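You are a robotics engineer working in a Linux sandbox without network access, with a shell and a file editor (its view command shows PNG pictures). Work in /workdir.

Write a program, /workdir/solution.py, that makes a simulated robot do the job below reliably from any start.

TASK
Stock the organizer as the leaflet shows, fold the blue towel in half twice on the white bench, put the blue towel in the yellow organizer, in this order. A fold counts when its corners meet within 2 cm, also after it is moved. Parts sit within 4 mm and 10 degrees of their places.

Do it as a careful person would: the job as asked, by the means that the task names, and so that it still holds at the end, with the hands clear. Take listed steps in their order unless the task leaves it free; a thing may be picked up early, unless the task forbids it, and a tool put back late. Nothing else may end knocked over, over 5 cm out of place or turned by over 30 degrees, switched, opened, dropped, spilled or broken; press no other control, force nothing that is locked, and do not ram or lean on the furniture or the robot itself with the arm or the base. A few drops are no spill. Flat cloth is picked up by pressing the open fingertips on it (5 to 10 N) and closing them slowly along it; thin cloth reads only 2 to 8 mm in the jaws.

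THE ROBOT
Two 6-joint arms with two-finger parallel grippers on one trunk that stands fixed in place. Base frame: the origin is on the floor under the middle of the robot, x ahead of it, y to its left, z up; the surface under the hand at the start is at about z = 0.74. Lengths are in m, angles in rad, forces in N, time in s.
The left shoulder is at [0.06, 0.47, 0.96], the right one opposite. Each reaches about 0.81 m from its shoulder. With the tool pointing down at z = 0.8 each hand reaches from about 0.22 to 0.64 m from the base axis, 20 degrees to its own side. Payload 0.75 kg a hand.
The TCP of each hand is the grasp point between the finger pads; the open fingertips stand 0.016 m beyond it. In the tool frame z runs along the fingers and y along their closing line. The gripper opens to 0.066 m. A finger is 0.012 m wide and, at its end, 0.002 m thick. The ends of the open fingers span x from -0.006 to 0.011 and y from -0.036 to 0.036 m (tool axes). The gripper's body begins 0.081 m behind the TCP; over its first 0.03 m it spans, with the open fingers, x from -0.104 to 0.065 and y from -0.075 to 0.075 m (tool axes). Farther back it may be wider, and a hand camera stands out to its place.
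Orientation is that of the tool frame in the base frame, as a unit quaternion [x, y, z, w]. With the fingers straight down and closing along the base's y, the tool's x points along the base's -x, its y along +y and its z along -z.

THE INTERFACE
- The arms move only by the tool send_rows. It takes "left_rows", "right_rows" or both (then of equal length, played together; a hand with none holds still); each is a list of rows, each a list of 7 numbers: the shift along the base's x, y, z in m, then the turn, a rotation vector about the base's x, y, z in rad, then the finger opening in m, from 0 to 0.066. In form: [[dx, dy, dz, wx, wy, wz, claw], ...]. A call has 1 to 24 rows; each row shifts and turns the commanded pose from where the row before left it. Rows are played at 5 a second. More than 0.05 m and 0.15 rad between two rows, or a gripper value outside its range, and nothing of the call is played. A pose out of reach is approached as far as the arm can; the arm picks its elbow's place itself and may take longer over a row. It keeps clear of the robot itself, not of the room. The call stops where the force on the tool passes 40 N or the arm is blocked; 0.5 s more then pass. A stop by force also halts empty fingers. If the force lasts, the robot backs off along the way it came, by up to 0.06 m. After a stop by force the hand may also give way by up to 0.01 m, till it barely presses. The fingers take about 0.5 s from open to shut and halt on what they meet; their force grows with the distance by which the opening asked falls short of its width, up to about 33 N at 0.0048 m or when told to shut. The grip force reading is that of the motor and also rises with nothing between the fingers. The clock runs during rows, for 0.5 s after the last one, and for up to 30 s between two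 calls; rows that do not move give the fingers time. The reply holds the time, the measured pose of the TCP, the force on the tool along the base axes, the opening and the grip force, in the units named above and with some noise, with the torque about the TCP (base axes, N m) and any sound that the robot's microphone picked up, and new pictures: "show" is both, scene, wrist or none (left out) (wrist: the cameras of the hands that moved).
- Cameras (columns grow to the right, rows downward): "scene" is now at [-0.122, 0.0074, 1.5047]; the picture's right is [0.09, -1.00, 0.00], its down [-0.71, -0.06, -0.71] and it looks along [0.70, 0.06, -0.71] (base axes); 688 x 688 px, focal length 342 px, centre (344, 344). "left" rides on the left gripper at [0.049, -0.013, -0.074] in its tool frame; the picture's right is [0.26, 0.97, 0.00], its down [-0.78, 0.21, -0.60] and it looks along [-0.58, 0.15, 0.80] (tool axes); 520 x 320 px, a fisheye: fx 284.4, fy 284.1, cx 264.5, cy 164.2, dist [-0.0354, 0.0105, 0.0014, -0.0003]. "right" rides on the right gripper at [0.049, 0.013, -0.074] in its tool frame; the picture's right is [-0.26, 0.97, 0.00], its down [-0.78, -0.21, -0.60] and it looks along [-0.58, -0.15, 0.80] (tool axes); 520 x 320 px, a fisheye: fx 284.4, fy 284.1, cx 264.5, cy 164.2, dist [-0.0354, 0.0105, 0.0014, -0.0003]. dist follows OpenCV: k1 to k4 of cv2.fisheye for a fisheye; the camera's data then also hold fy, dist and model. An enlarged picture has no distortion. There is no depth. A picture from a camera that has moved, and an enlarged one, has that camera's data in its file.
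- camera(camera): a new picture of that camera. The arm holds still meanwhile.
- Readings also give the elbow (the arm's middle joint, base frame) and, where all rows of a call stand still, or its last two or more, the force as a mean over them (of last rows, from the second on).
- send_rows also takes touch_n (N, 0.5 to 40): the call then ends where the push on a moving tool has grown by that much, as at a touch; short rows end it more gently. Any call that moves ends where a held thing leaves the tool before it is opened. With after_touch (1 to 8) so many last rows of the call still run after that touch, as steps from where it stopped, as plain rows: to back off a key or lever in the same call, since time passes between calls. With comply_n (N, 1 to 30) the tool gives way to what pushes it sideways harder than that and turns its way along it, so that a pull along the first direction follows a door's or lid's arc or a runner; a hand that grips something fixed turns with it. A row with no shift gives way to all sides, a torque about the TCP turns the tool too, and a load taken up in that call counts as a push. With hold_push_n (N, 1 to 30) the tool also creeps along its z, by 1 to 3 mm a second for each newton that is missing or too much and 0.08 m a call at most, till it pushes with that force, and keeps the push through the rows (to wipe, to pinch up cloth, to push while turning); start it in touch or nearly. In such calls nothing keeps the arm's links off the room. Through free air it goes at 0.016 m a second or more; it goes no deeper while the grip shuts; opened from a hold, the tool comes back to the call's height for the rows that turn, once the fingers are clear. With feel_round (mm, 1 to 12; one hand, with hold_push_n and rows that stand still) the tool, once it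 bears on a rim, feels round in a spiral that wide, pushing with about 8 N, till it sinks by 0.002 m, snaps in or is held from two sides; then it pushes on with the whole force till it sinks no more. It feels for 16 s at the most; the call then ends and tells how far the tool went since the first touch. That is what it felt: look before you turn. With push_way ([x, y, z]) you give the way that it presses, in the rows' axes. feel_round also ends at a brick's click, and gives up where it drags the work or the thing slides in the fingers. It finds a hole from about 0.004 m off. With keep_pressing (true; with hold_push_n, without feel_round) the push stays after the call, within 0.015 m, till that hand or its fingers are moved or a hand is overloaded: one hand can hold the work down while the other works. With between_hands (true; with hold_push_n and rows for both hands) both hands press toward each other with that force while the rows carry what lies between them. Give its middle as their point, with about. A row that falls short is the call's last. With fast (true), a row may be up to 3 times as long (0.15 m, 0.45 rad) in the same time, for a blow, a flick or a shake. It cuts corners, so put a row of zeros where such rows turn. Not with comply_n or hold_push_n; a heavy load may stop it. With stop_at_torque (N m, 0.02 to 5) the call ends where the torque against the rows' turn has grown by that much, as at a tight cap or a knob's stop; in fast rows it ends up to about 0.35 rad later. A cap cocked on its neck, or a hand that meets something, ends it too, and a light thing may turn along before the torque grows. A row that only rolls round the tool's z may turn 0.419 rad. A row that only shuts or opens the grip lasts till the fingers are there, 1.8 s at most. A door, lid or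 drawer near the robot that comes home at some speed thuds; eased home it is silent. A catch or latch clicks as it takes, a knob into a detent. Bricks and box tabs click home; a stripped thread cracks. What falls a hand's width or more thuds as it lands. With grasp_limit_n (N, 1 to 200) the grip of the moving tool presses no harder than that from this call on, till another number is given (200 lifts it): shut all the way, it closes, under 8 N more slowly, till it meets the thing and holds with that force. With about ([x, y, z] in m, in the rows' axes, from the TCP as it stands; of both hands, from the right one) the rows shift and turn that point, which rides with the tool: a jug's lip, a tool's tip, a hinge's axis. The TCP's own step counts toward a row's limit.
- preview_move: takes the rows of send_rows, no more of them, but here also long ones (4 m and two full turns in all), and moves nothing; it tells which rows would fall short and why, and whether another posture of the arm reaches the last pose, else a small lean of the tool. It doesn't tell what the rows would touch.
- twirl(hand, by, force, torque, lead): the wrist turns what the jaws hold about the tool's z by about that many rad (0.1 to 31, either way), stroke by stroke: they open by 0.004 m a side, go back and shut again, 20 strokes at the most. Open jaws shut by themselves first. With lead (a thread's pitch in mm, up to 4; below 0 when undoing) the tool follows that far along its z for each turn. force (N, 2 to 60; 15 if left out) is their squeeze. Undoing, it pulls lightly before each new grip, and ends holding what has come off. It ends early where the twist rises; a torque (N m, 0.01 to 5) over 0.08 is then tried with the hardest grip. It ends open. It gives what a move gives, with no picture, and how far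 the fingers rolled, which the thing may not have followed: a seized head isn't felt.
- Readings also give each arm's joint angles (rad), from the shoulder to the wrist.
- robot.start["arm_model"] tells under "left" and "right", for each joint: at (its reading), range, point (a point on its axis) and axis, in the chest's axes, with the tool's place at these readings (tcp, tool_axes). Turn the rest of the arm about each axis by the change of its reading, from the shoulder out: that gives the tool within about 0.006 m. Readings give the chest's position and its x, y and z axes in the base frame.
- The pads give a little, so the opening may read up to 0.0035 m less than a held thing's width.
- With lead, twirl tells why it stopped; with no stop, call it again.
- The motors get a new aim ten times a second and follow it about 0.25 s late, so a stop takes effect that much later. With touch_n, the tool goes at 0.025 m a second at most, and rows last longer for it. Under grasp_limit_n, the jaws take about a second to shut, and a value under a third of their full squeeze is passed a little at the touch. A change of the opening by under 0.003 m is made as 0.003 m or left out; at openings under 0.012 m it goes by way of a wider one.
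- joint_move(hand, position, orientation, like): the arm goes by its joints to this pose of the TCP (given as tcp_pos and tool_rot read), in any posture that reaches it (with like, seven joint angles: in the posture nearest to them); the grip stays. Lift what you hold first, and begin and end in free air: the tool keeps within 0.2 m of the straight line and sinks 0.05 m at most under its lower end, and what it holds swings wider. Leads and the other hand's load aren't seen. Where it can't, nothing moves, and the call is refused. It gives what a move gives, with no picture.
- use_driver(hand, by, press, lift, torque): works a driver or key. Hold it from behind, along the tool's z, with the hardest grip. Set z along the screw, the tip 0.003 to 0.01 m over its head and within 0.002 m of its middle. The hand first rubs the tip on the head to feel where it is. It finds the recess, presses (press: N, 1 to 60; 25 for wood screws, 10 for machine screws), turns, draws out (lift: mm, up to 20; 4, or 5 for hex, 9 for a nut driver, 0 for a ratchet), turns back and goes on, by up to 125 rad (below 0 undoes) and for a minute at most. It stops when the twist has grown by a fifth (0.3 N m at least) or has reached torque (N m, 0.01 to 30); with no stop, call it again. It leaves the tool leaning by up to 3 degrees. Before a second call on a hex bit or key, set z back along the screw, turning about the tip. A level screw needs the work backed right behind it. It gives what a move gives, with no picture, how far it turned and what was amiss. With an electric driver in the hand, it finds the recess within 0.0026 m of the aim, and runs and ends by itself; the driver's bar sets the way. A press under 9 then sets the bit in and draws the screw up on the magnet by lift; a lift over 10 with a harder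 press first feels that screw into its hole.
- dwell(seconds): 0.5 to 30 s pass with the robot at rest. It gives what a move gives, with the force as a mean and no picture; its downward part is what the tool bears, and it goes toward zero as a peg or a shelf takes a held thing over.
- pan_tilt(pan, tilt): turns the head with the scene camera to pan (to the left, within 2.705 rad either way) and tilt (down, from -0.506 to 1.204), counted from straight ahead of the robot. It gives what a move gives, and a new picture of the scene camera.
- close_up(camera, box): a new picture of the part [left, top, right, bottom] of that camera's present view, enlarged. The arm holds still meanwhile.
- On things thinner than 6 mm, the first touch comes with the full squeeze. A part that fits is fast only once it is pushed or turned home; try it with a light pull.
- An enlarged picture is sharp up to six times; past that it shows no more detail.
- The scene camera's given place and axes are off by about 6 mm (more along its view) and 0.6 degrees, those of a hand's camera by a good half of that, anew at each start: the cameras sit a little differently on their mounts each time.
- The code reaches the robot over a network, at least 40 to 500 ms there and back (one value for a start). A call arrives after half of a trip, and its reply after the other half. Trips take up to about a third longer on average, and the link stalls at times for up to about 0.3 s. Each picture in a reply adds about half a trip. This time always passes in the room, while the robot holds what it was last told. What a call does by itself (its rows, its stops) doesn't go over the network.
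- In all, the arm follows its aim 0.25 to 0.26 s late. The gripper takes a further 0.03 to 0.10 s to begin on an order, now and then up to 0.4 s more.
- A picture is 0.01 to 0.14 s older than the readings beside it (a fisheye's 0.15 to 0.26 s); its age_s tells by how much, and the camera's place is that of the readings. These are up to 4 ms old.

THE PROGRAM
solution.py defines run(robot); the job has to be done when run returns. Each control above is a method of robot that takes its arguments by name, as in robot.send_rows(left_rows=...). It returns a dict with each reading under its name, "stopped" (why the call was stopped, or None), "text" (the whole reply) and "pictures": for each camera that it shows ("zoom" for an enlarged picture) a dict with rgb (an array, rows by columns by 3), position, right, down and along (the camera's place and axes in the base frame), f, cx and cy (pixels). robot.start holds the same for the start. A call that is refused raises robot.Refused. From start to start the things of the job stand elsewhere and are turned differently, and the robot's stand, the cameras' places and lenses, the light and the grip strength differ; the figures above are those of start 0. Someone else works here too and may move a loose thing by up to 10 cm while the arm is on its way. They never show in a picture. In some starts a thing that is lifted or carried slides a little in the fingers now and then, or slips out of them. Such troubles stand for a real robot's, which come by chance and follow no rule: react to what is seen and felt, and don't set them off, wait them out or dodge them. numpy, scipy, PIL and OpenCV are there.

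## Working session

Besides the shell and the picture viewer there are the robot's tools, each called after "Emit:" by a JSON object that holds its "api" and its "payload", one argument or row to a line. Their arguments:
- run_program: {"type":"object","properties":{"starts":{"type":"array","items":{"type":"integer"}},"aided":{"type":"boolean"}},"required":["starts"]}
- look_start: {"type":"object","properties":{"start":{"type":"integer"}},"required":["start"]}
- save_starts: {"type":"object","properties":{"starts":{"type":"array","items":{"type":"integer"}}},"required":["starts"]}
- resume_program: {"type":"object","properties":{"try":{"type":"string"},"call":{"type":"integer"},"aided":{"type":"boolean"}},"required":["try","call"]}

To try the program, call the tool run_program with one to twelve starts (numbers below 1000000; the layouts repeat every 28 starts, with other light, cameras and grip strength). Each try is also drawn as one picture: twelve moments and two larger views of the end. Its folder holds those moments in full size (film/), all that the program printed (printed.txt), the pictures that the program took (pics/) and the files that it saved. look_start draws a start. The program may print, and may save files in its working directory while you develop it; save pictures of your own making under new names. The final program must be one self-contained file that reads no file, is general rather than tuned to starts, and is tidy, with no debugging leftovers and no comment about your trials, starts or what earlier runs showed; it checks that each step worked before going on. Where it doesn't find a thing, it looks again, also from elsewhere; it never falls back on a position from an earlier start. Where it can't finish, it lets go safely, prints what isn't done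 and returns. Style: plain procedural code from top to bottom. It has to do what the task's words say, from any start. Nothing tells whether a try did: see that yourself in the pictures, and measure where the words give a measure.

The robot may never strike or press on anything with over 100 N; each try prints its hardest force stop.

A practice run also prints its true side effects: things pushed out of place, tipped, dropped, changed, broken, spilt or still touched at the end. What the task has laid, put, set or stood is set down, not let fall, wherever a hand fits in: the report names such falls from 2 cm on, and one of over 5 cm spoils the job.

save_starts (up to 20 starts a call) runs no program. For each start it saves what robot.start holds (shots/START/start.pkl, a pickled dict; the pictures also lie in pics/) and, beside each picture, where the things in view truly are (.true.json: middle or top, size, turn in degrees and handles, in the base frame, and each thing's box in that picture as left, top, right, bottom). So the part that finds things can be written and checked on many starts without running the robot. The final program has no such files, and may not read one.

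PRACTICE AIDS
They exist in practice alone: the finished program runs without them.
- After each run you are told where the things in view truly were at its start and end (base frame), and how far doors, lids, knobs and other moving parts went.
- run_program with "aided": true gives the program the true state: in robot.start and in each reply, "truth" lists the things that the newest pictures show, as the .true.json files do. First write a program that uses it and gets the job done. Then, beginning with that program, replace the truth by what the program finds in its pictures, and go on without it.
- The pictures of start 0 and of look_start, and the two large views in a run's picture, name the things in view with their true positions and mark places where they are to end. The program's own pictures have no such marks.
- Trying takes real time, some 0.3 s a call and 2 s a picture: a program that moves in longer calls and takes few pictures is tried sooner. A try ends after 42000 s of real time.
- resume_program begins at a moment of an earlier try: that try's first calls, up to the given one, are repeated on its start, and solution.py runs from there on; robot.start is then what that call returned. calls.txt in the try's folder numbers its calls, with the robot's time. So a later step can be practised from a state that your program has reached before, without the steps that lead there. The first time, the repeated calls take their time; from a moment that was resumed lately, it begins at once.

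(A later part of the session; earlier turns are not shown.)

Emit:
{"api": "run_program", "payload": {
  "starts": [0,1,7],
  "aided": true
}}

```text
start 0: the program ran to its end; ended at 191 s after 103 calls; force stops 0; side effects: none; picture: runs/020_start0/film.png
truly, at the start (base frame, m): yellow organizer middle [0.462, 0.026, 0.755], turned -81.0 degrees; brass pipe nipple middle [0.318, -0.196, 0.759], turned -177.0 degrees; brass pipe nipple middle [0.632, -0.241, 0.765], turned 127.0 degrees; brass pipe nipple middle [0.553, -0.187, 0.772], turned 106.0 degrees; brass pipe nipple middle [0.576, -0.286, 0.778], turned -31.0 degrees; brass pipe nipple middle [0.661, -0.173, 0.784], turned -54.0 degrees; brass pipe nipple middle [0.438, -0.279, 0.791], turned -87.0 degrees; black pipe nipple middle [0.552, -0.35, 0.759], turned -84.0 degrees; black pipe nipple middle [0.343, -0.355, 0.765], turned -179.0 degrees; black pipe nipple middle [0.451, -0.177, 0.772], turned -65.0 degrees; black pipe nipple middle [0.296, -0.277, 0.778], turned 66.0 degrees; black pipe nipple middle [0.35, -0.257, 0.784], turned 119.0 degrees; black pipe nipple middle [0.504, -0.215, 0.791], turned 176.0 degrees; blue towel middle [0.475, 0.37, 0.755], its own corners [[0.439, 0.372, 0.741], [0.402, 0.289, 0.764], [0.508, 0.244, 0.741], [0.585, 0.468, 0.741]], 36% lying open; white bench top [0.595, 0.215, 0.74], turned -90.0 degrees; yellow organizer top [0.516, 0.034, 0.744], turned -81.0 degrees
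truly, at the end (base frame, m): yellow organizer middle [0.462, 0.026, 0.755], turned -81.0 degrees; brass pipe nipple middle [0.318, -0.196, 0.759], turned -177.0 degrees; brass pipe nipple middle [0.632, -0.241, 0.765], turned 127.0 degrees; brass pipe nipple middle [0.553, -0.187, 0.772], turned 106.0 degrees; brass pipe nipple middle [0.576, -0.286, 0.778], turned -31.0 degrees; brass pipe nipple middle [0.661, -0.173, 0.784], turned -54.0 degrees; brass pipe nipple middle [0.438, -0.279, 0.791], turned -87.0 degrees; black pipe nipple middle [0.552, -0.35, 0.759], turned -84.0 degrees; black pipe nipple middle [0.343, -0.355, 0.765], turned -179.0 degrees; black pipe nipple middle [0.451, -0.177, 0.772], turned -65.0 degrees; black pipe nipple middle [0.296, -0.277, 0.778], turned 66.0 degrees; black pipe nipple middle [0.35, -0.257, 0.784], turned 119.0 degrees; black pipe nipple middle [0.504, -0.215, 0.791], turned 176.0 degrees; blue towel middle [0.475, 0.37, 0.755], its own corners [[0.439, 0.372, 0.741], [0.402, 0.289, 0.764], [0.508, 0.244, 0.741], [0.585, 0.468, 0.741]], 36% lying open; white bench top [0.595, 0.215, 0.74], turned -90.0 degrees; yellow organizer top [0.516, 0.034, 0.744], turned -81.0 degrees

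start 1: the program ran to its end; ended at 182 s after 103 calls; force stops 1, the hardest at 40 N; side effects: none; picture: runs/020_start1/film.png
truly, at the start (base frame, m): yellow organizer middle [0.446, -0.05, 0.755], turned -85.0 degrees; brass pipe nipple middle [0.336, -0.472, 0.759], turned 51.0 degrees; brass pipe nipple middle [0.516, -0.472, 0.765], turned -138.0 degrees; brass pipe nipple middle [0.331, -0.346, 0.772], turned -148.0 degrees; brass pipe nipple middle [0.554, -0.382, 0.778], turned -109.0 degrees; brass pipe nipple middle [0.467, -0.331, 0.784], turned -79.0 degrees; brass pipe nipple middle [0.523, -0.337, 0.791], turned -104.0 degrees; black pipe nipple middle [0.323, -0.417, 0.759], turned 140.0 degrees; black pipe nipple middle [0.461, -0.405, 0.765], turned -107.0 degrees; black pipe nipple middle [0.614, -0.409, 0.772], turned -130.0 degrees; black pipe nipple middle [0.602, -0.286, 0.778], turned -171.0 degrees; black pipe nipple middle [0.404, -0.255, 0.784], turned 164.0 degrees; black pipe nipple middle [0.399, -0.379, 0.791], turned -154.0 degrees; blue towel middle [0.504, 0.28, 0.757], its own corners [[0.467, 0.289, 0.741], [0.41, 0.219, 0.771], [0.48, 0.223, 0.769], [0.613, 0.371, 0.741]], 29% lying open; white bench top [0.595, 0.115, 0.74], turned -90.0 degrees; yellow organizer top [0.501, -0.045, 0.744], turned -85.0 degrees
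truly, at the end (base frame, m): yellow organizer middle [0.446, -0.05, 0.755], turned -85.0 degrees; brass pipe nipple middle [0.336, -0.472, 0.759], turned 51.0 degrees; brass pipe nipple middle [0.516, -0.472, 0.765], turned -138.0 degrees; brass pipe nipple middle [0.331, -0.346, 0.772], turned -148.0 degrees; brass pipe nipple middle [0.554, -0.382, 0.778], turned -109.0 degrees; brass pipe nipple middle [0.467, -0.331, 0.784], turned -79.0 degrees; brass pipe nipple middle [0.523, -0.337, 0.791], turned -104.0 degrees; black pipe nipple middle [0.323, -0.417, 0.759], turned 140.0 degrees; black pipe nipple middle [0.461, -0.405, 0.765], turned -107.0 degrees; black pipe nipple middle [0.614, -0.409, 0.772], turned -130.0 degrees; black pipe nipple middle [0.602, -0.286, 0.778], turned -171.0 degrees; black pipe nipple middle [0.404, -0.255, 0.784], turned 164.0 degrees; black pipe nipple middle [0.399, -0.379, 0.791], turned -154.0 degrees; blue towel middle [0.504, 0.28, 0.757], its own corners [[0.467, 0.289, 0.741], [0.41, 0.219, 0.771], [0.48, 0.223, 0.769], [0.613, 0.371, 0.741]], 29% lying open; white bench top [0.595, 0.115, 0.74], turned -90.0 degrees; yellow organizer top [0.501, -0.045, 0.744], turned -85.0 degrees

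start 7: the program ran to its end; ended at 174 s after 103 calls; force stops 0; side effects: none; picture: runs/020_start7/film.png
truly, at the start (base frame, m): yellow organizer middle [0.514, 0.013, 0.755], turned -59.0 degrees; brass pipe nipple middle [0.39, -0.431, 0.759], turned -79.0 degrees; brass pipe nipple middle [0.627, -0.418, 0.765], turned -92.0 degrees; brass pipe nipple middle [0.658, -0.353, 0.772], turned 11.0 degrees; brass pipe nipple middle [0.317, -0.402, 0.778], turned -113.0 degrees; brass pipe nipple middle [0.546, -0.348, 0.784], turned -71.0 degrees; brass pipe nipple middle [0.603, -0.295, 0.791], turned -93.0 degrees; black pipe nipple middle [0.33, -0.281, 0.759], turned -46.0 degrees; black pipe nipple middle [0.455, -0.307, 0.765], turned 80.0 degrees; black pipe nipple middle [0.506, -0.253, 0.772], turned -53.0 degrees; black pipe nipple middle [0.413, -0.247, 0.778], turned 46.0 degrees; black pipe nipple middle [0.685, -0.255, 0.784], turned 71.0 degrees; black pipe nipple middle [0.376, -0.366, 0.791], turned -1.0 degrees; blue towel middle [0.542, 0.415, 0.759], its own corners [[0.508, 0.411, 0.741], [0.472, 0.345, 0.779], [0.486, 0.354, 0.769], [0.66, 0.499, 0.741]], 28% lying open; white bench top [0.645, 0.165, 0.74], turned -90.0 degrees; yellow organizer top [0.561, 0.041, 0.744], turned -59.0 degrees
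truly, at the end (base frame, m): yellow organizer middle [0.514, 0.013, 0.755], turned -59.0 degrees; brass pipe nipple middle [0.39, -0.431, 0.759], turned -79.0 degrees; brass pipe nipple middle [0.627, -0.418, 0.765], turned -92.0 degrees; brass pipe nipple middle [0.658, -0.353, 0.772], turned 11.0 degrees; brass pipe nipple middle [0.317, -0.402, 0.778], turned -113.0 degrees; brass pipe nipple middle [0.546, -0.348, 0.784], turned -71.0 degrees; brass pipe nipple middle [0.603, -0.295, 0.791], turned -93.0 degrees; black pipe nipple middle [0.33, -0.281, 0.759], turned -46.0 degrees; black pipe nipple middle [0.455, -0.307, 0.765], turned 80.0 degrees; black pipe nipple middle [0.506, -0.253, 0.772], turned -53.0 degrees; black pipe nipple middle [0.413, -0.247, 0.778], turned 46.0 degrees; black pipe nipple middle [0.685, -0.255, 0.784], turned 71.0 degrees; black pipe nipple middle [0.376, -0.366, 0.791], turned -1.0 degrees; blue towel middle [0.542, 0.415, 0.759], its own corners [[0.508, 0.411, 0.741], [0.472, 0.345, 0.779], [0.486, 0.354, 0.769], [0.66, 0.499, 0.741]], 28% lying open; white bench top [0.645, 0.165, 0.74], turned -90.0 degrees; yellow organizer top [0.561, 0.041, 0.744], turned -59.0 degrees
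```

```bash
cd /workdir; ls; ls dev runs | head -120; wc -l dev/*.py
```

```text
cache
dev
pics
runs
shots
solution.py
start0
view
dev:
an1.py
an2.py
an3.py
an4.py
an5.py
b.sh
base.py
cal0.pkl
cal0.py
cal1.py
crop.py
e1.py
e2.py
e3.py
e4.py
e5.py
e6.py
e7.py
kin0.py
kv.py
lib.py
mock.py
mont.py
motion.py
p1_core.py
p2_see.py
p3_stock.py
p4_towel.py
queue.json
s1.py
sheet0.py
show.py
t1.py
tops.py
tx1.py
tx2.py
tx3.py
v1.py
v2.py
v3.py
v4.py
v5.py
v6.py
v7.py
v8.py
x_dev.py
x_fold.py

runs:
002_start1
004_start0
005_start0
006_start0
006_start1
006_start8
007_start0
007_start1
007_start3
007_start8
008_start2
008_start24
008_start5
008_start9
009_start5
010_start0
010_start1
010_start2
010_start3
010_start4
010_start6
010_start7
010_start8
011_start0
011_start1
011_start2
011_start3
011_start4
011_start7
012_start0
012_start1
012_start2
012_start3
012_start7
013_start0
013_start1
013_start2
013_start3
013_start6
013_start7
014_start6
015_start6
016_start6
017_start6
018_start0
018_start1
018_start2
018_start3
018_start4
018_start6
018_start7
018_start8
019_start0
019_start5
019_start7
019_start8
020_start0
020_start1
020_start7
    10 dev/an1.py
    37 dev/an2.py
    44 dev/an3.py
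    15 dev/an4.py
    28 dev/an5.py
    23 dev/base.py
    61 dev/cal0.py
    46 dev/cal1.py
    13 dev/crop.py
    27 dev/e1.py
    34 dev/e2.py
    41 dev/e3.py
    12 dev/e4.py
    96 dev/e5.py
    19 dev/e6.py
    45 dev/e7.py
    35 dev/kin0.py
    22 dev/kv.py
    12 dev/lib.py
    46 dev/mock.py
    13 dev/mont.py
    39 dev/motion.py
   458 dev/p1_core.py
   310 dev/p2_see.py
   288 dev/p3_stock.py
   229 dev/p4_towel.py
    10 dev/s1.py
    20 dev/sheet0.py
    10 dev/show.py
    23 dev/t1.py
     9 dev/tops.py
    11 dev/tx1.py
    21 dev/tx2.py
    19 dev/tx3.py
     7 dev/v1.py
     9 dev/v2.py
    22 dev/v3.py
     7 dev/v4.py
    20 dev/v5.py
    15 dev/v6.py
    21 dev/v7.py
    25 dev/v8.py
    53 dev/x_dev.py
    61 dev/x_fold.py
  2366 total
```

```bash
cd /workdir; cat dev/p1_core.py
```

```text
import cv2
import numpy as np
from scipy.optimize import least_squares
from scipy.spatial import cKDTree
from scipy.spatial.transform import Rotation

# ---------------------------------------------------------------- the robot and the bench

BENCH = 0.74
SHOULDER = {'left': np.array([0.06, 0.47, 0.96]), 'right': np.array([0.06, -0.47, 0.96])}
SIDE = {'left': 1, 'right': -1}
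UPPER_ARM, BEND, FOREARM, HAND = np.hypot(0.0595, 0.3), np.arctan2(0.0595, 0.3), 0.3, 0.1998
REACH = 0.59                 # the farthest that the wrist is sent from the shoulder
TIP = 0.016                  # the fingertips beyond the TCP
OPEN = 0.066
DOWN = np.diag([-1.0, 1.0, -1.0])
UP = np.array([0.0, 0.0, 1.0])

# What is known of each arm (readings, friction state, calibration) and of the scene camera.
ARM = {hand: {'slack': np.zeros(6), 'grip': OPEN, 'error': np.zeros(14)} for hand in SHOULDER}
SCENE = {'error': np.zeros(6)}


class GiveUp(Exception):
    """A step can't be finished."""


# ---------------------------------------------------------------- geometry

def rot(vector):
    return Rotation.from_rotvec(vector).as_matrix()


def rot_y(angle):
    return rot(np.multiply.outer(angle, [0, 1, 0]).reshape(-1, 3)).reshape(np.shape(angle) + (3, 3))


def rot_z(angle):
    return rot(np.multiply.outer(angle, [0, 0, 1]).reshape(-1, 3)).reshape(np.shape(angle) + (3, 3))


def norm(vectors):
    return np.linalg.norm(vectors, axis=-1)


def unit(vectors):
    return vectors / np.maximum(norm(vectors), 1e-12)[..., None]


def wrap(angle):
    return (angle + np.pi) % (2 * np.pi) - np.pi


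def bearing(vector):
    return np.arctan2(vector[1], vector[0])


def heading(angle):
    return np.array([np.cos(angle), np.sin(angle)])


def at(point, z):
    return np.array([point[0], point[1], z])


def tool(yaw, tilt=0.0):
    """Fingers down, closing across the heading yaw, their tips tilted toward that heading."""
    return rot_z(yaw) @ rot_y(-tilt) @ DOWN


def turn_between(a, b):
    return Rotation.from_matrix(b @ a.T).as_rotvec()


def yaw_of(hand, pose):
    """The hand's yaw, counted so that it lies within the wrist's range round the arm's own bearing."""
    outward = bearing(pose[0] - HAND * pose[1][:, 2] - SHOULDER[hand])
    return outward + wrap(bearing(pose[1][:, 1]) - np.pi / 2 - outward)


def line(hand, start, end, step=0.035, turn=0.13):
    """Poses between two poses, without the first, with the wrist going straight."""
    wrist, swing = start[0] - HAND * start[1][:, 2], yaw_of(hand, end) - yaw_of(hand, start)
    shift, lean = end[0] - HAND * end[1][:, 2] - wrist, turn_between(start[1], rot_z(-swing) @ end[1])
    count = max(1, int(np.ceil(max(norm(end[0] - start[0]) / step, np.hypot(swing, norm(lean)) / turn))))
    shares = np.arange(1, count + 1) / count
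    turned = rot_z(swing * shares) @ rot(np.outer(shares, lean)) @ start[1]
    return list(zip(wrist + np.outer(shares, shift) + HAND * turned[..., 2], turned))


# ---------------------------------------------------------------- the arm's model

def forward(hand, q):
    upper = rot_z(q[0]) @ rot_y(q[1])
    fore = upper @ rot_y(q[2])
    axes = fore @ rot_z(q[3]) @ rot_y(q[4]) @ rot_z(q[5])
    return SHOULDER[hand] + upper @ [0.0595, 0, 0.3] + FOREARM * fore[:, 2] + HAND * axes[:, 2], axes


def inverse(hand, position, axes):
    """The joint angles for a pose, or for many."""
    wrist = position - HAND * axes[..., 2] - SHOULDER[hand]
    fold = np.arccos(np.clip((norm(wrist) ** 2 - UPPER_ARM ** 2 - FOREARM ** 2) / (2 * UPPER_ARM * FOREARM), -1, 1))
    waist = np.arctan2(wrist[..., 1], wrist[..., 0])
    pitch = (np.arctan2(norm(wrist[..., :2]), wrist[..., 2]) + fold
             - np.arctan2(FOREARM * np.sin(fold), UPPER_ARM + FOREARM * np.cos(fold)))
    rest = np.swapaxes(rot_z(waist) @ rot_y(pitch), -1, -2) @ axes
    return np.stack([waist, pitch - fold - BEND, fold + BEND, np.arctan2(rest[..., 1, 2], rest[..., 0, 2]),
                     np.arccos(np.clip(rest[..., 2, 2], -1, 1)), np.arctan2(rest[..., 2, 1], -rest[..., 2, 0])], -1)


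def reaches(hand, position, axes, reach=REACH):
    span = norm(position - HAND * axes[..., 2] - SHOULDER[hand])
    q = np.abs(inverse(hand, position, axes))
    return (0.16 < span) & (span < reach) & (q[..., 3] < 1.6) & (0.25 < q[..., 4]) & (q[..., 4] < 2.08) & (q[..., 5] < 2.9)


def joint_error(q, error):
    """How far the joints truly are from their readings: an offset each, and a sag under the arm's weight."""
    upper, fore, hand = np.sin([q[1] + BEND, q[1] + q[2], q[1] + q[2] + q[4]])
    sag = error[12:14] * [(upper + 0.7 * fore + 0.15 * hand) / 1.5 - 0.8, fore + 0.2 * hand - 1]
    return error[:6] + [0, sag[0], sag[1], 0, 0, 0]


def true_pose(hand, read, error):
    q = inverse(hand, *read)
    return forward(hand, q + joint_error(q, error))


def read_joints(hand, pose):
    """The joint readings at which the tool truly has this pose."""
    q, error = inverse(hand, *pose), ARM[hand]['error']
    return q - joint_error(q - joint_error(q, error), error)


def lead(q, slack):
    """How far the command has to run ahead of the joints, slack being the way (-1 to 1) they last went."""
    out = UPPER_ARM * np.sin(q[1] + BEND) + FOREARM * np.sin(q[1] + q[2]) + HAND * np.sin(q[1] + q[2] + q[4])
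    band = np.array([0.002, np.interp(out, [0.3, 0.4, 0.55], [0.013, 0.016, 0.02]), 0.007, 0.002, 0.002, 0.001])
    return slack * band + [0, np.interp(out, [0.35, 0.55], [0, -0.016]), 0, 0, 0, 0]


def tcp(hand):
    return true_pose(hand, ARM[hand]['read'], ARM[hand]['error'])


# ---------------------------------------------------------------- cameras

def given_camera(picture):
    camera = dict(picture, pos=np.array(picture['position']))
    camera['axes'] = np.column_stack([picture['right'], picture['down'], picture['along']])
    return camera


def scene_camera(picture, error):
    camera = given_camera(picture)
    camera.update(pos=camera['pos'] + error[:3], axes=rot(error[3:]) @ camera['axes'])
    return camera


def hand_camera(picture, hand, read, error):
    camera = given_camera(picture)
    position, axes = true_pose(hand, read, error)
    camera.update(pos=position + axes @ ((camera['pos'] - read[0]) @ read[1] + error[6:9]),
                  axes=axes @ rot(error[9:12]) @ read[1].T @ camera['axes'])
    return camera


def lens(camera, angle):
    return 1 + sum(k * angle ** (2 * i + 2) for i, k in enumerate(camera['dist']))


def project(camera, points):
    local = (points - camera['pos']) @ camera['axes']
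    if 'dist' in camera:
        radius = np.maximum(norm(local[..., :2]), 1e-9)
        angle = np.arctan2(radius, local[..., 2])
        scale = angle * lens(camera, angle) / radius
    else:
        scale = 1 / np.maximum(local[..., 2], 1e-6)
    return local[..., :2] * scale[..., None] * [camera['f'], camera.get('fy', camera['f'])] + [camera['cx'], camera['cy']]


def rays(camera, pixels):
    flat = (np.asarray(pixels) - [camera['cx'], camera['cy']]) / [camera['f'], camera.get('fy', camera['f'])]
    depth = np.ones(flat.shape[:-1])
    if 'dist' in camera:
        angle = bent = np.maximum(norm(flat), 1e-9)
        for _ in range(6):
            angle = bent / lens(camera, angle)
        depth = bent / np.tan(angle)
    return unit(np.concatenate([flat, depth[..., None]], -1)) @ camera['axes'].T


def on_level(origin, directions, z=BENCH):
    return origin + directions * ((z - origin[2]) / np.minimum(directions[..., 2], -0.05))[..., None]


def sample(camera, points, image=None, outside=0):
    """The picture's values where these points (a grid) appear in it."""
    pixels = project(camera, points).astype(np.float32)
    return cv2.remap(camera['rgb'] if image is None else image, pixels[..., 0], pixels[..., 1], cv2.INTER_LINEAR,
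                     borderValue=outside)


def level_grid(middle, half, pitch, z=BENCH):
    steps = np.arange(-half, half, pitch)
    return np.stack(np.broadcast_arrays(middle[0] + steps[:, None], middle[1] + steps[None], z), -1)


def box_around(camera, points):
    pixels = project(camera, np.asarray(points))
    size = camera['rgb'].shape[1::-1]
    low, high = np.clip(pixels.min(0), 0, np.subtract(size, 12)), np.clip(pixels.max(0), 12, size)
    return [int(low[0]), int(low[1]), int(max(high[0], low[0] + 12)), int(max(high[1], low[1] + 12))]


def scene_zoom(robot, middle, half):
    """An enlarged picture of the scene camera round a point."""
    camera = scene_camera(SCENE['picture'], SCENE['error'])
    corners = [middle + half * (a * camera['axes'][:, 0] + b * camera['axes'][:, 1]) for a in (-1, 1) for b in (-1, 1)]
    picture = note(robot.close_up(camera='scene', box=box_around(camera, corners)))['pictures']['zoom']
    return scene_camera(picture, SCENE['error'])


def hand_view(robot, hand):
    picture = note(robot.camera(camera=hand))['pictures'][hand]
    return hand_camera(picture, hand, ARM[hand]['read'], ARM[hand]['error'])


# ---------------------------------------------------------------- moving

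def note(reply):
    for hand, arm in ARM.items():
        if hand + '_tcp_pos' in reply:
            arm['read'] = np.array(reply[hand + '_tcp_pos']), Rotation.from_quat(reply[hand + '_tool_rot']).as_matrix()
            arm['width'] = reply[hand + '_grip_width']
            arm['force'] = np.array(reply[hand + '_wrist_force'])
    return reply


def send(robot, commands, grips, **options):
    """Plays each hand's list of command poses, the first of which is where its command stands."""
    rows = {hand: [] for hand in commands}
    for k in range(1, len(next(iter(commands.values())))):
        steps = {hand: np.r_[poses[k][0] - poses[k - 1][0], turn_between(poses[k - 1][1], poses[k][1])]
                 for hand, poses in commands.items()}
        parts = int(max(max(norm(s[:3]) / 0.049, norm(s[3:]) / 0.147) for s in steps.values())) + 1
        for hand, step in steps.items():
            rows[hand] += [[*map(float, step / parts), float(grips[hand][k - 1])]] * parts
    count = len(next(iter(rows.values())))
    for first in range(0, count, 24):
        asked = {hand + '_rows': rows[hand][first:first + 24] for hand in rows}
        asked.update({name: value for name, value in options.items() if name != 'show' or first + 24 >= count})
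        reply = note(robot.send_rows(**asked))
        for hand in rows:
            ARM[hand]['grip'] = asked[hand + '_rows'][-1][6]
        if reply['stopped']:
            break
    return reply


def follow(robot, paths, grip=None, **options):
    """Moves each hand through its true poses, with the command leading the joints by their friction."""
    count = max(map(len, paths.values()))
    commands, grips = {}, {}
    for hand, path in paths.items():
        arm = ARM[hand]
        q = inverse(hand, *arm['read'])
        commands[hand] = [forward(hand, q + lead(q, arm['slack']))]
        for pose in path + path[-1:] * (count - len(path)):
            before, q = q, read_joints(hand, pose)
            arm['slack'] = np.clip(arm['slack'] + (q - before) / 0.0015, -1, 1)
            commands[hand].append(forward(hand, q + lead(q, arm['slack'])))
        grips[hand] = np.broadcast_to(arm['grip'] if grip is None else grip, count)
    return send(robot, commands, grips, **options)


def move(robot, hand, position, axes, step=0.035, **options):
    return follow(robot, {hand: line(hand, tcp(hand), (np.array(position, float), axes), step)}, **options)


def move_through(robot, hand, poses, step=0.035, **options):
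    path = [tcp(hand)]
    for pose in poses:
        path += line(hand, path[-1], pose, step)
    return follow(robot, {hand: path[1:]}, **options)


def settle(robot, hand, position, axes, within=0.0015, tries=3):
    """Corrects what is left of a move."""
    for _ in range(tries):
        if norm(tcp(hand)[0] - position) < within:
            break
        move(robot, hand, position, axes)


def hold_still(robot, hand, grips, **options):
    """Rows that move only the fingers."""
    still = [ARM[hand]['read']] * (len(grips) + 1)
    return send(robot, {hand: still}, {hand: grips}, **options)


def parked(hand):
    """A pose in which the arm hides nothing of the bench from the scene camera."""
    return np.array([0.22, 0.72 * SIDE[hand], 1.02]), tool(0.7 * SIDE[hand])


# ---------------------------------------------------------------- calibration on the bench's scratches

def scratches(camera, middle, half):
    """The scratches near a point: for each its ray in the camera's axes, then numbers for its shade and direction."""
    grid = level_grid(middle, half, 0.001)
    colour = cv2.GaussianBlur(sample(camera, grid).astype(np.float32), (0, 0), 0.8) + 1
    grey = colour.mean(2)
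    bare = (np.ptp(colour, axis=2) < 0.33 * colour.max(2)) & (colour[..., 2] < 1.12 * colour[..., 0]) & (grey > 20)
    if bare.sum() < 1000:
        return np.zeros((0, 6))
    bare &= grey > 0.42 * np.percentile(grey[bare], 85)
    bare &= camera['pos'][2] - BENCH > 0.5 * norm(grid - camera['pos'])
    bare = cv2.erode(bare.astype(np.uint8), np.ones((7, 7)))
    contrast = np.log((grey + 0.5) / (cv2.medianBlur(np.clip(grey, 0, 255).astype(np.uint8), 17) + 1.0))
    found = []
    for shade, least in ((-1, 0.055), (1, 0.045)):
        count, labels, stats, _ = cv2.connectedComponentsWithStats((shade * contrast > least).astype(np.uint8))
        for label in np.flatnonzero((stats[:, 4] >= 10) & (stats[:, 4] < 250)):
            left, top, width, height = stats[label, :4]
            cells = tuple(np.add(np.nonzero(labels[top:top + height, left:left + width] == label), [[top], [left]]))
            weights = shade * contrast[cells]
            if not bare[cells].all() or weights.max() < 1.5 * least:
                continue
            spread, ways = np.linalg.eigh(np.cov(grid[cells][:, :2].T, aweights=weights))
            if spread[0] < 0.0016 ** 2:
                ray = unit((weights @ grid[cells] / weights.sum() - camera['pos']) @ camera['axes'])
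                length = min(np.sqrt(12 * spread[1]), 0.015)
                found.append([*ray, 0.05 * shade, *(0.8 * length * heading(2 * bearing(ways[:, 1])))])
    return np.array(found).reshape(-1, 6)


def laid_out(camera, marks):
    """The scratches' places on the bench, followed by their shades and directions."""
    return np.column_stack([on_level(camera['pos'], marks[:, :3] @ camera['axes'].T)[:, :2], marks[:, 3:]])


def finger_mask(pictures):
    """What stays dark in all of a hand's pictures."""
    grey = np.percentile([picture['rgb'].max(2) for picture in pictures], 70, axis=0).astype(np.float32)
    dark, light = np.percentile(grey, [12, 70])
    return cv2.GaussianBlur(grey, (0, 0), 0.6) < (dark + light) / 2


FINGER_CORNERS = np.array([[0.0072, -0.0334, TIP], [0.0072, 0.0334, TIP]])


def fingertip_pixels(camera, read, mask):
    """Where the outermost corners of the open fingers are in a hand's picture."""
    pixels, tips = np.column_stack([columns, rows]), []
    for corner in FINGER_CORNERS:
        tip, back = project(camera, read[0] + np.array([corner, corner - [0.003, 0, 0.02]]) @ read[1].T)
        near = pixels[norm(pixels - tip) < 28]
        if len(near) < 20:
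            return None
        height = near @ unit(tip - back)
        tips.append(near[height > height.max() - 0.7].mean(0))
    return np.array(tips)


def rough_error(hand, views, tree):
    """The joint offsets for the turn of the hand that lays most of its scratches on the scene camera's."""
    steps = np.radians(np.arange(-7.5, 7.6, 1.5))
    turns = Rotation.from_rotvec(np.stack(np.meshgrid(steps, steps, steps), -1).reshape(-1, 3)).as_matrix()
    score = np.zeros(len(turns))
    for picture, read, marks in views:
        camera, waist = given_camera(picture), rot_z(inverse(hand, *read)[0])
        turned = waist @ turns @ waist.T
        origins = (read[0] + turned @ (camera['pos'] - read[0]))[:, None]
        ways = np.einsum('tij,nj->tni', turned @ camera['axes'], marks[:, :3])
        places = (origins + ways * (BENCH - origins[..., 2:]) / ways[..., 2:])[..., :2]
        looks = np.broadcast_to(marks[:, 3:], (len(turns), len(marks), 3))
        score += np.exp(-0.5 * (tree.query(np.concatenate([places, looks], -1))[0] / 0.008) ** 2).sum(1)
    read = views[0][1]
    waist = rot_z(inverse(hand, *read)[0])
    best = waist @ turns[np.argmax(score)] @ waist.T
    return np.r_[inverse(hand, read[0], best @ read[1]) - inverse(hand, *read), np.zeros(8)]


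def fit_errors(scene_marks, views, tips):
    """Fits the errors of the scene camera and of both arms. Returns them, and each hand's count of matches."""
    def errors(x):
        return {'scene': x[:6], 'left': x[6:20], 'right': x[20:]}

    def mapped(x):
        return laid_out(scene_camera(SCENE['picture'], x[:6]), scene_marks)

    def seen(x):
        return np.vstack([laid_out(hand_camera(picture, hand, read, errors(x)[hand]), marks)
                          for hand in ARM for picture, read, marks in views[hand]])

    def misfit(x):
        parts = [((seen(x) - mapped(x)[nearest])[matched, :2] / 0.0012).ravel(), x / usual]
        for hand in ARM:
            if tips[hand] is not None:
                picture, read, _ = views[hand][0]
                position, axes = true_pose(hand, read, errors(x)[hand])
                corners = project(hand_camera(picture, hand, read, errors(x)[hand]), position + FINGER_CORNERS @ axes.T)
                parts.append((corners - tips[hand]).ravel() / 0.8)
        return np.concatenate(parts)

    usual = np.r_[[0.006] * 3, [0.008] * 3, np.tile([0.05] * 6 + [0.003] * 3 + [0.005] * 3 + [0.02] * 2, 2)]
    tree = cKDTree(mapped(np.zeros(6)))
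    x = np.concatenate([np.zeros(6)] + [rough_error(hand, views[hand], tree) for hand in ARM])
    for gate in (0.02, 0.014, 0.01, 0.007, 0.006, 0.005):
        gaps, nearest = cKDTree(mapped(x)).query(seen(x))
        matched = gaps < gate
        x = least_squares(misfit, x, loss='soft_l1', x_scale=usual, max_nfev=6).x
    close = norm((seen(x) - mapped(x)[nearest])[:, :2]) < 0.0015
    split = sum(len(marks) for _, _, marks in views['left'])
    return errors(x), {'left': close[:split].sum(), 'right': close[split:].sum()}


# For the left hand (the right one mirrors them): x, y, z, yaw, tilt.
SURVEY = [(0.36, 0.47, 0.93, 0.0, 0.0), (0.51, 0.47, 0.93, 0.0, 0.0), (0.59, 0.42, 0.92, -0.8, 0.0),
          (0.67, 0.40, 0.94, -0.15, 0.45), (0.52, 0.38, 0.96, -0.2, -0.35), (0.52, 0.31, 0.93, 0.8, 0.0),
          (0.41, 0.44, 0.92, 1.2, 0.0), (0.43, 0.27, 0.92, -0.5, 0.0), (0.36, 0.33, 0.92, -1.5, 0.0)]


def calibrate(robot):
    """Finds how far the arms and the cameras are from where they are read."""
    follow(robot, {hand: line(hand, tcp(hand), parked(hand), 0.045) for hand in ARM})
    SCENE['picture'] = note(robot.pan_tilt(pan=0.08, tilt=0.85))['pictures']['scene']
    SCENE['bench'] = [scene_zoom(robot, np.array([0.55, y, BENCH]), 0.31) for y in (0.5, 0.05, -0.38)]
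    scene_marks = np.vstack([scratches(camera, (0.58, y), 0.38) for camera, y in zip(SCENE['bench'], (0.5, 0.05, -0.38))])
    views = {hand: [] for hand in ARM}
    for shift in ([0, 0, 0], [-0.03, -0.06, 0.03], [0.0, 0.07, 0.0]):
        for x, y, z, yaw, tilt in SURVEY:
            goals = {hand: ((np.array([x, y, z]) + shift) * [1, SIDE[hand], 1], tool(yaw * SIDE[hand], tilt)) for hand in ARM}
            follow(robot, {hand: line(hand, tcp(hand), goals[hand], 0.04) for hand in ARM})
            pictures = send(robot, {hand: [ARM[hand]['read']] * 2 for hand in ARM}, {hand: [OPEN] for hand in ARM},
                            show='wrist')['pictures']
            for hand in ARM:
                camera = given_camera(pictures[hand])
                marks = scratches(camera, camera['pos'] + 0.15 * camera['axes'][:, 2], 0.36)
                views[hand].append((pictures[hand], ARM[hand]['read'], marks))
        tips = {}
        for hand in ARM:
            ARM[hand]['fingers'] = finger_mask([view[0] for view in views[hand]])
            tips[hand] = fingertip_pixels(given_camera(views[hand][0][0]), views[hand][0][1], ARM[hand]['fingers'])
        errors, matches = fit_errors(scene_marks, views, tips)
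        if min(matches.values()) >= 35:
            break
    else:
        raise GiveUp('the hands could not be located over the bench')
    SCENE['error'] = errors['scene']
    SCENE['bench'] = [scene_camera(camera, SCENE['error']) for camera in SCENE['bench']]
    for hand in ARM:
        ARM[hand]['error'] = errors[hand]
    return {hand: [hand_camera(picture, hand, read, errors[hand]) for picture, read, _ in views[hand]] for hand in ARM}
```

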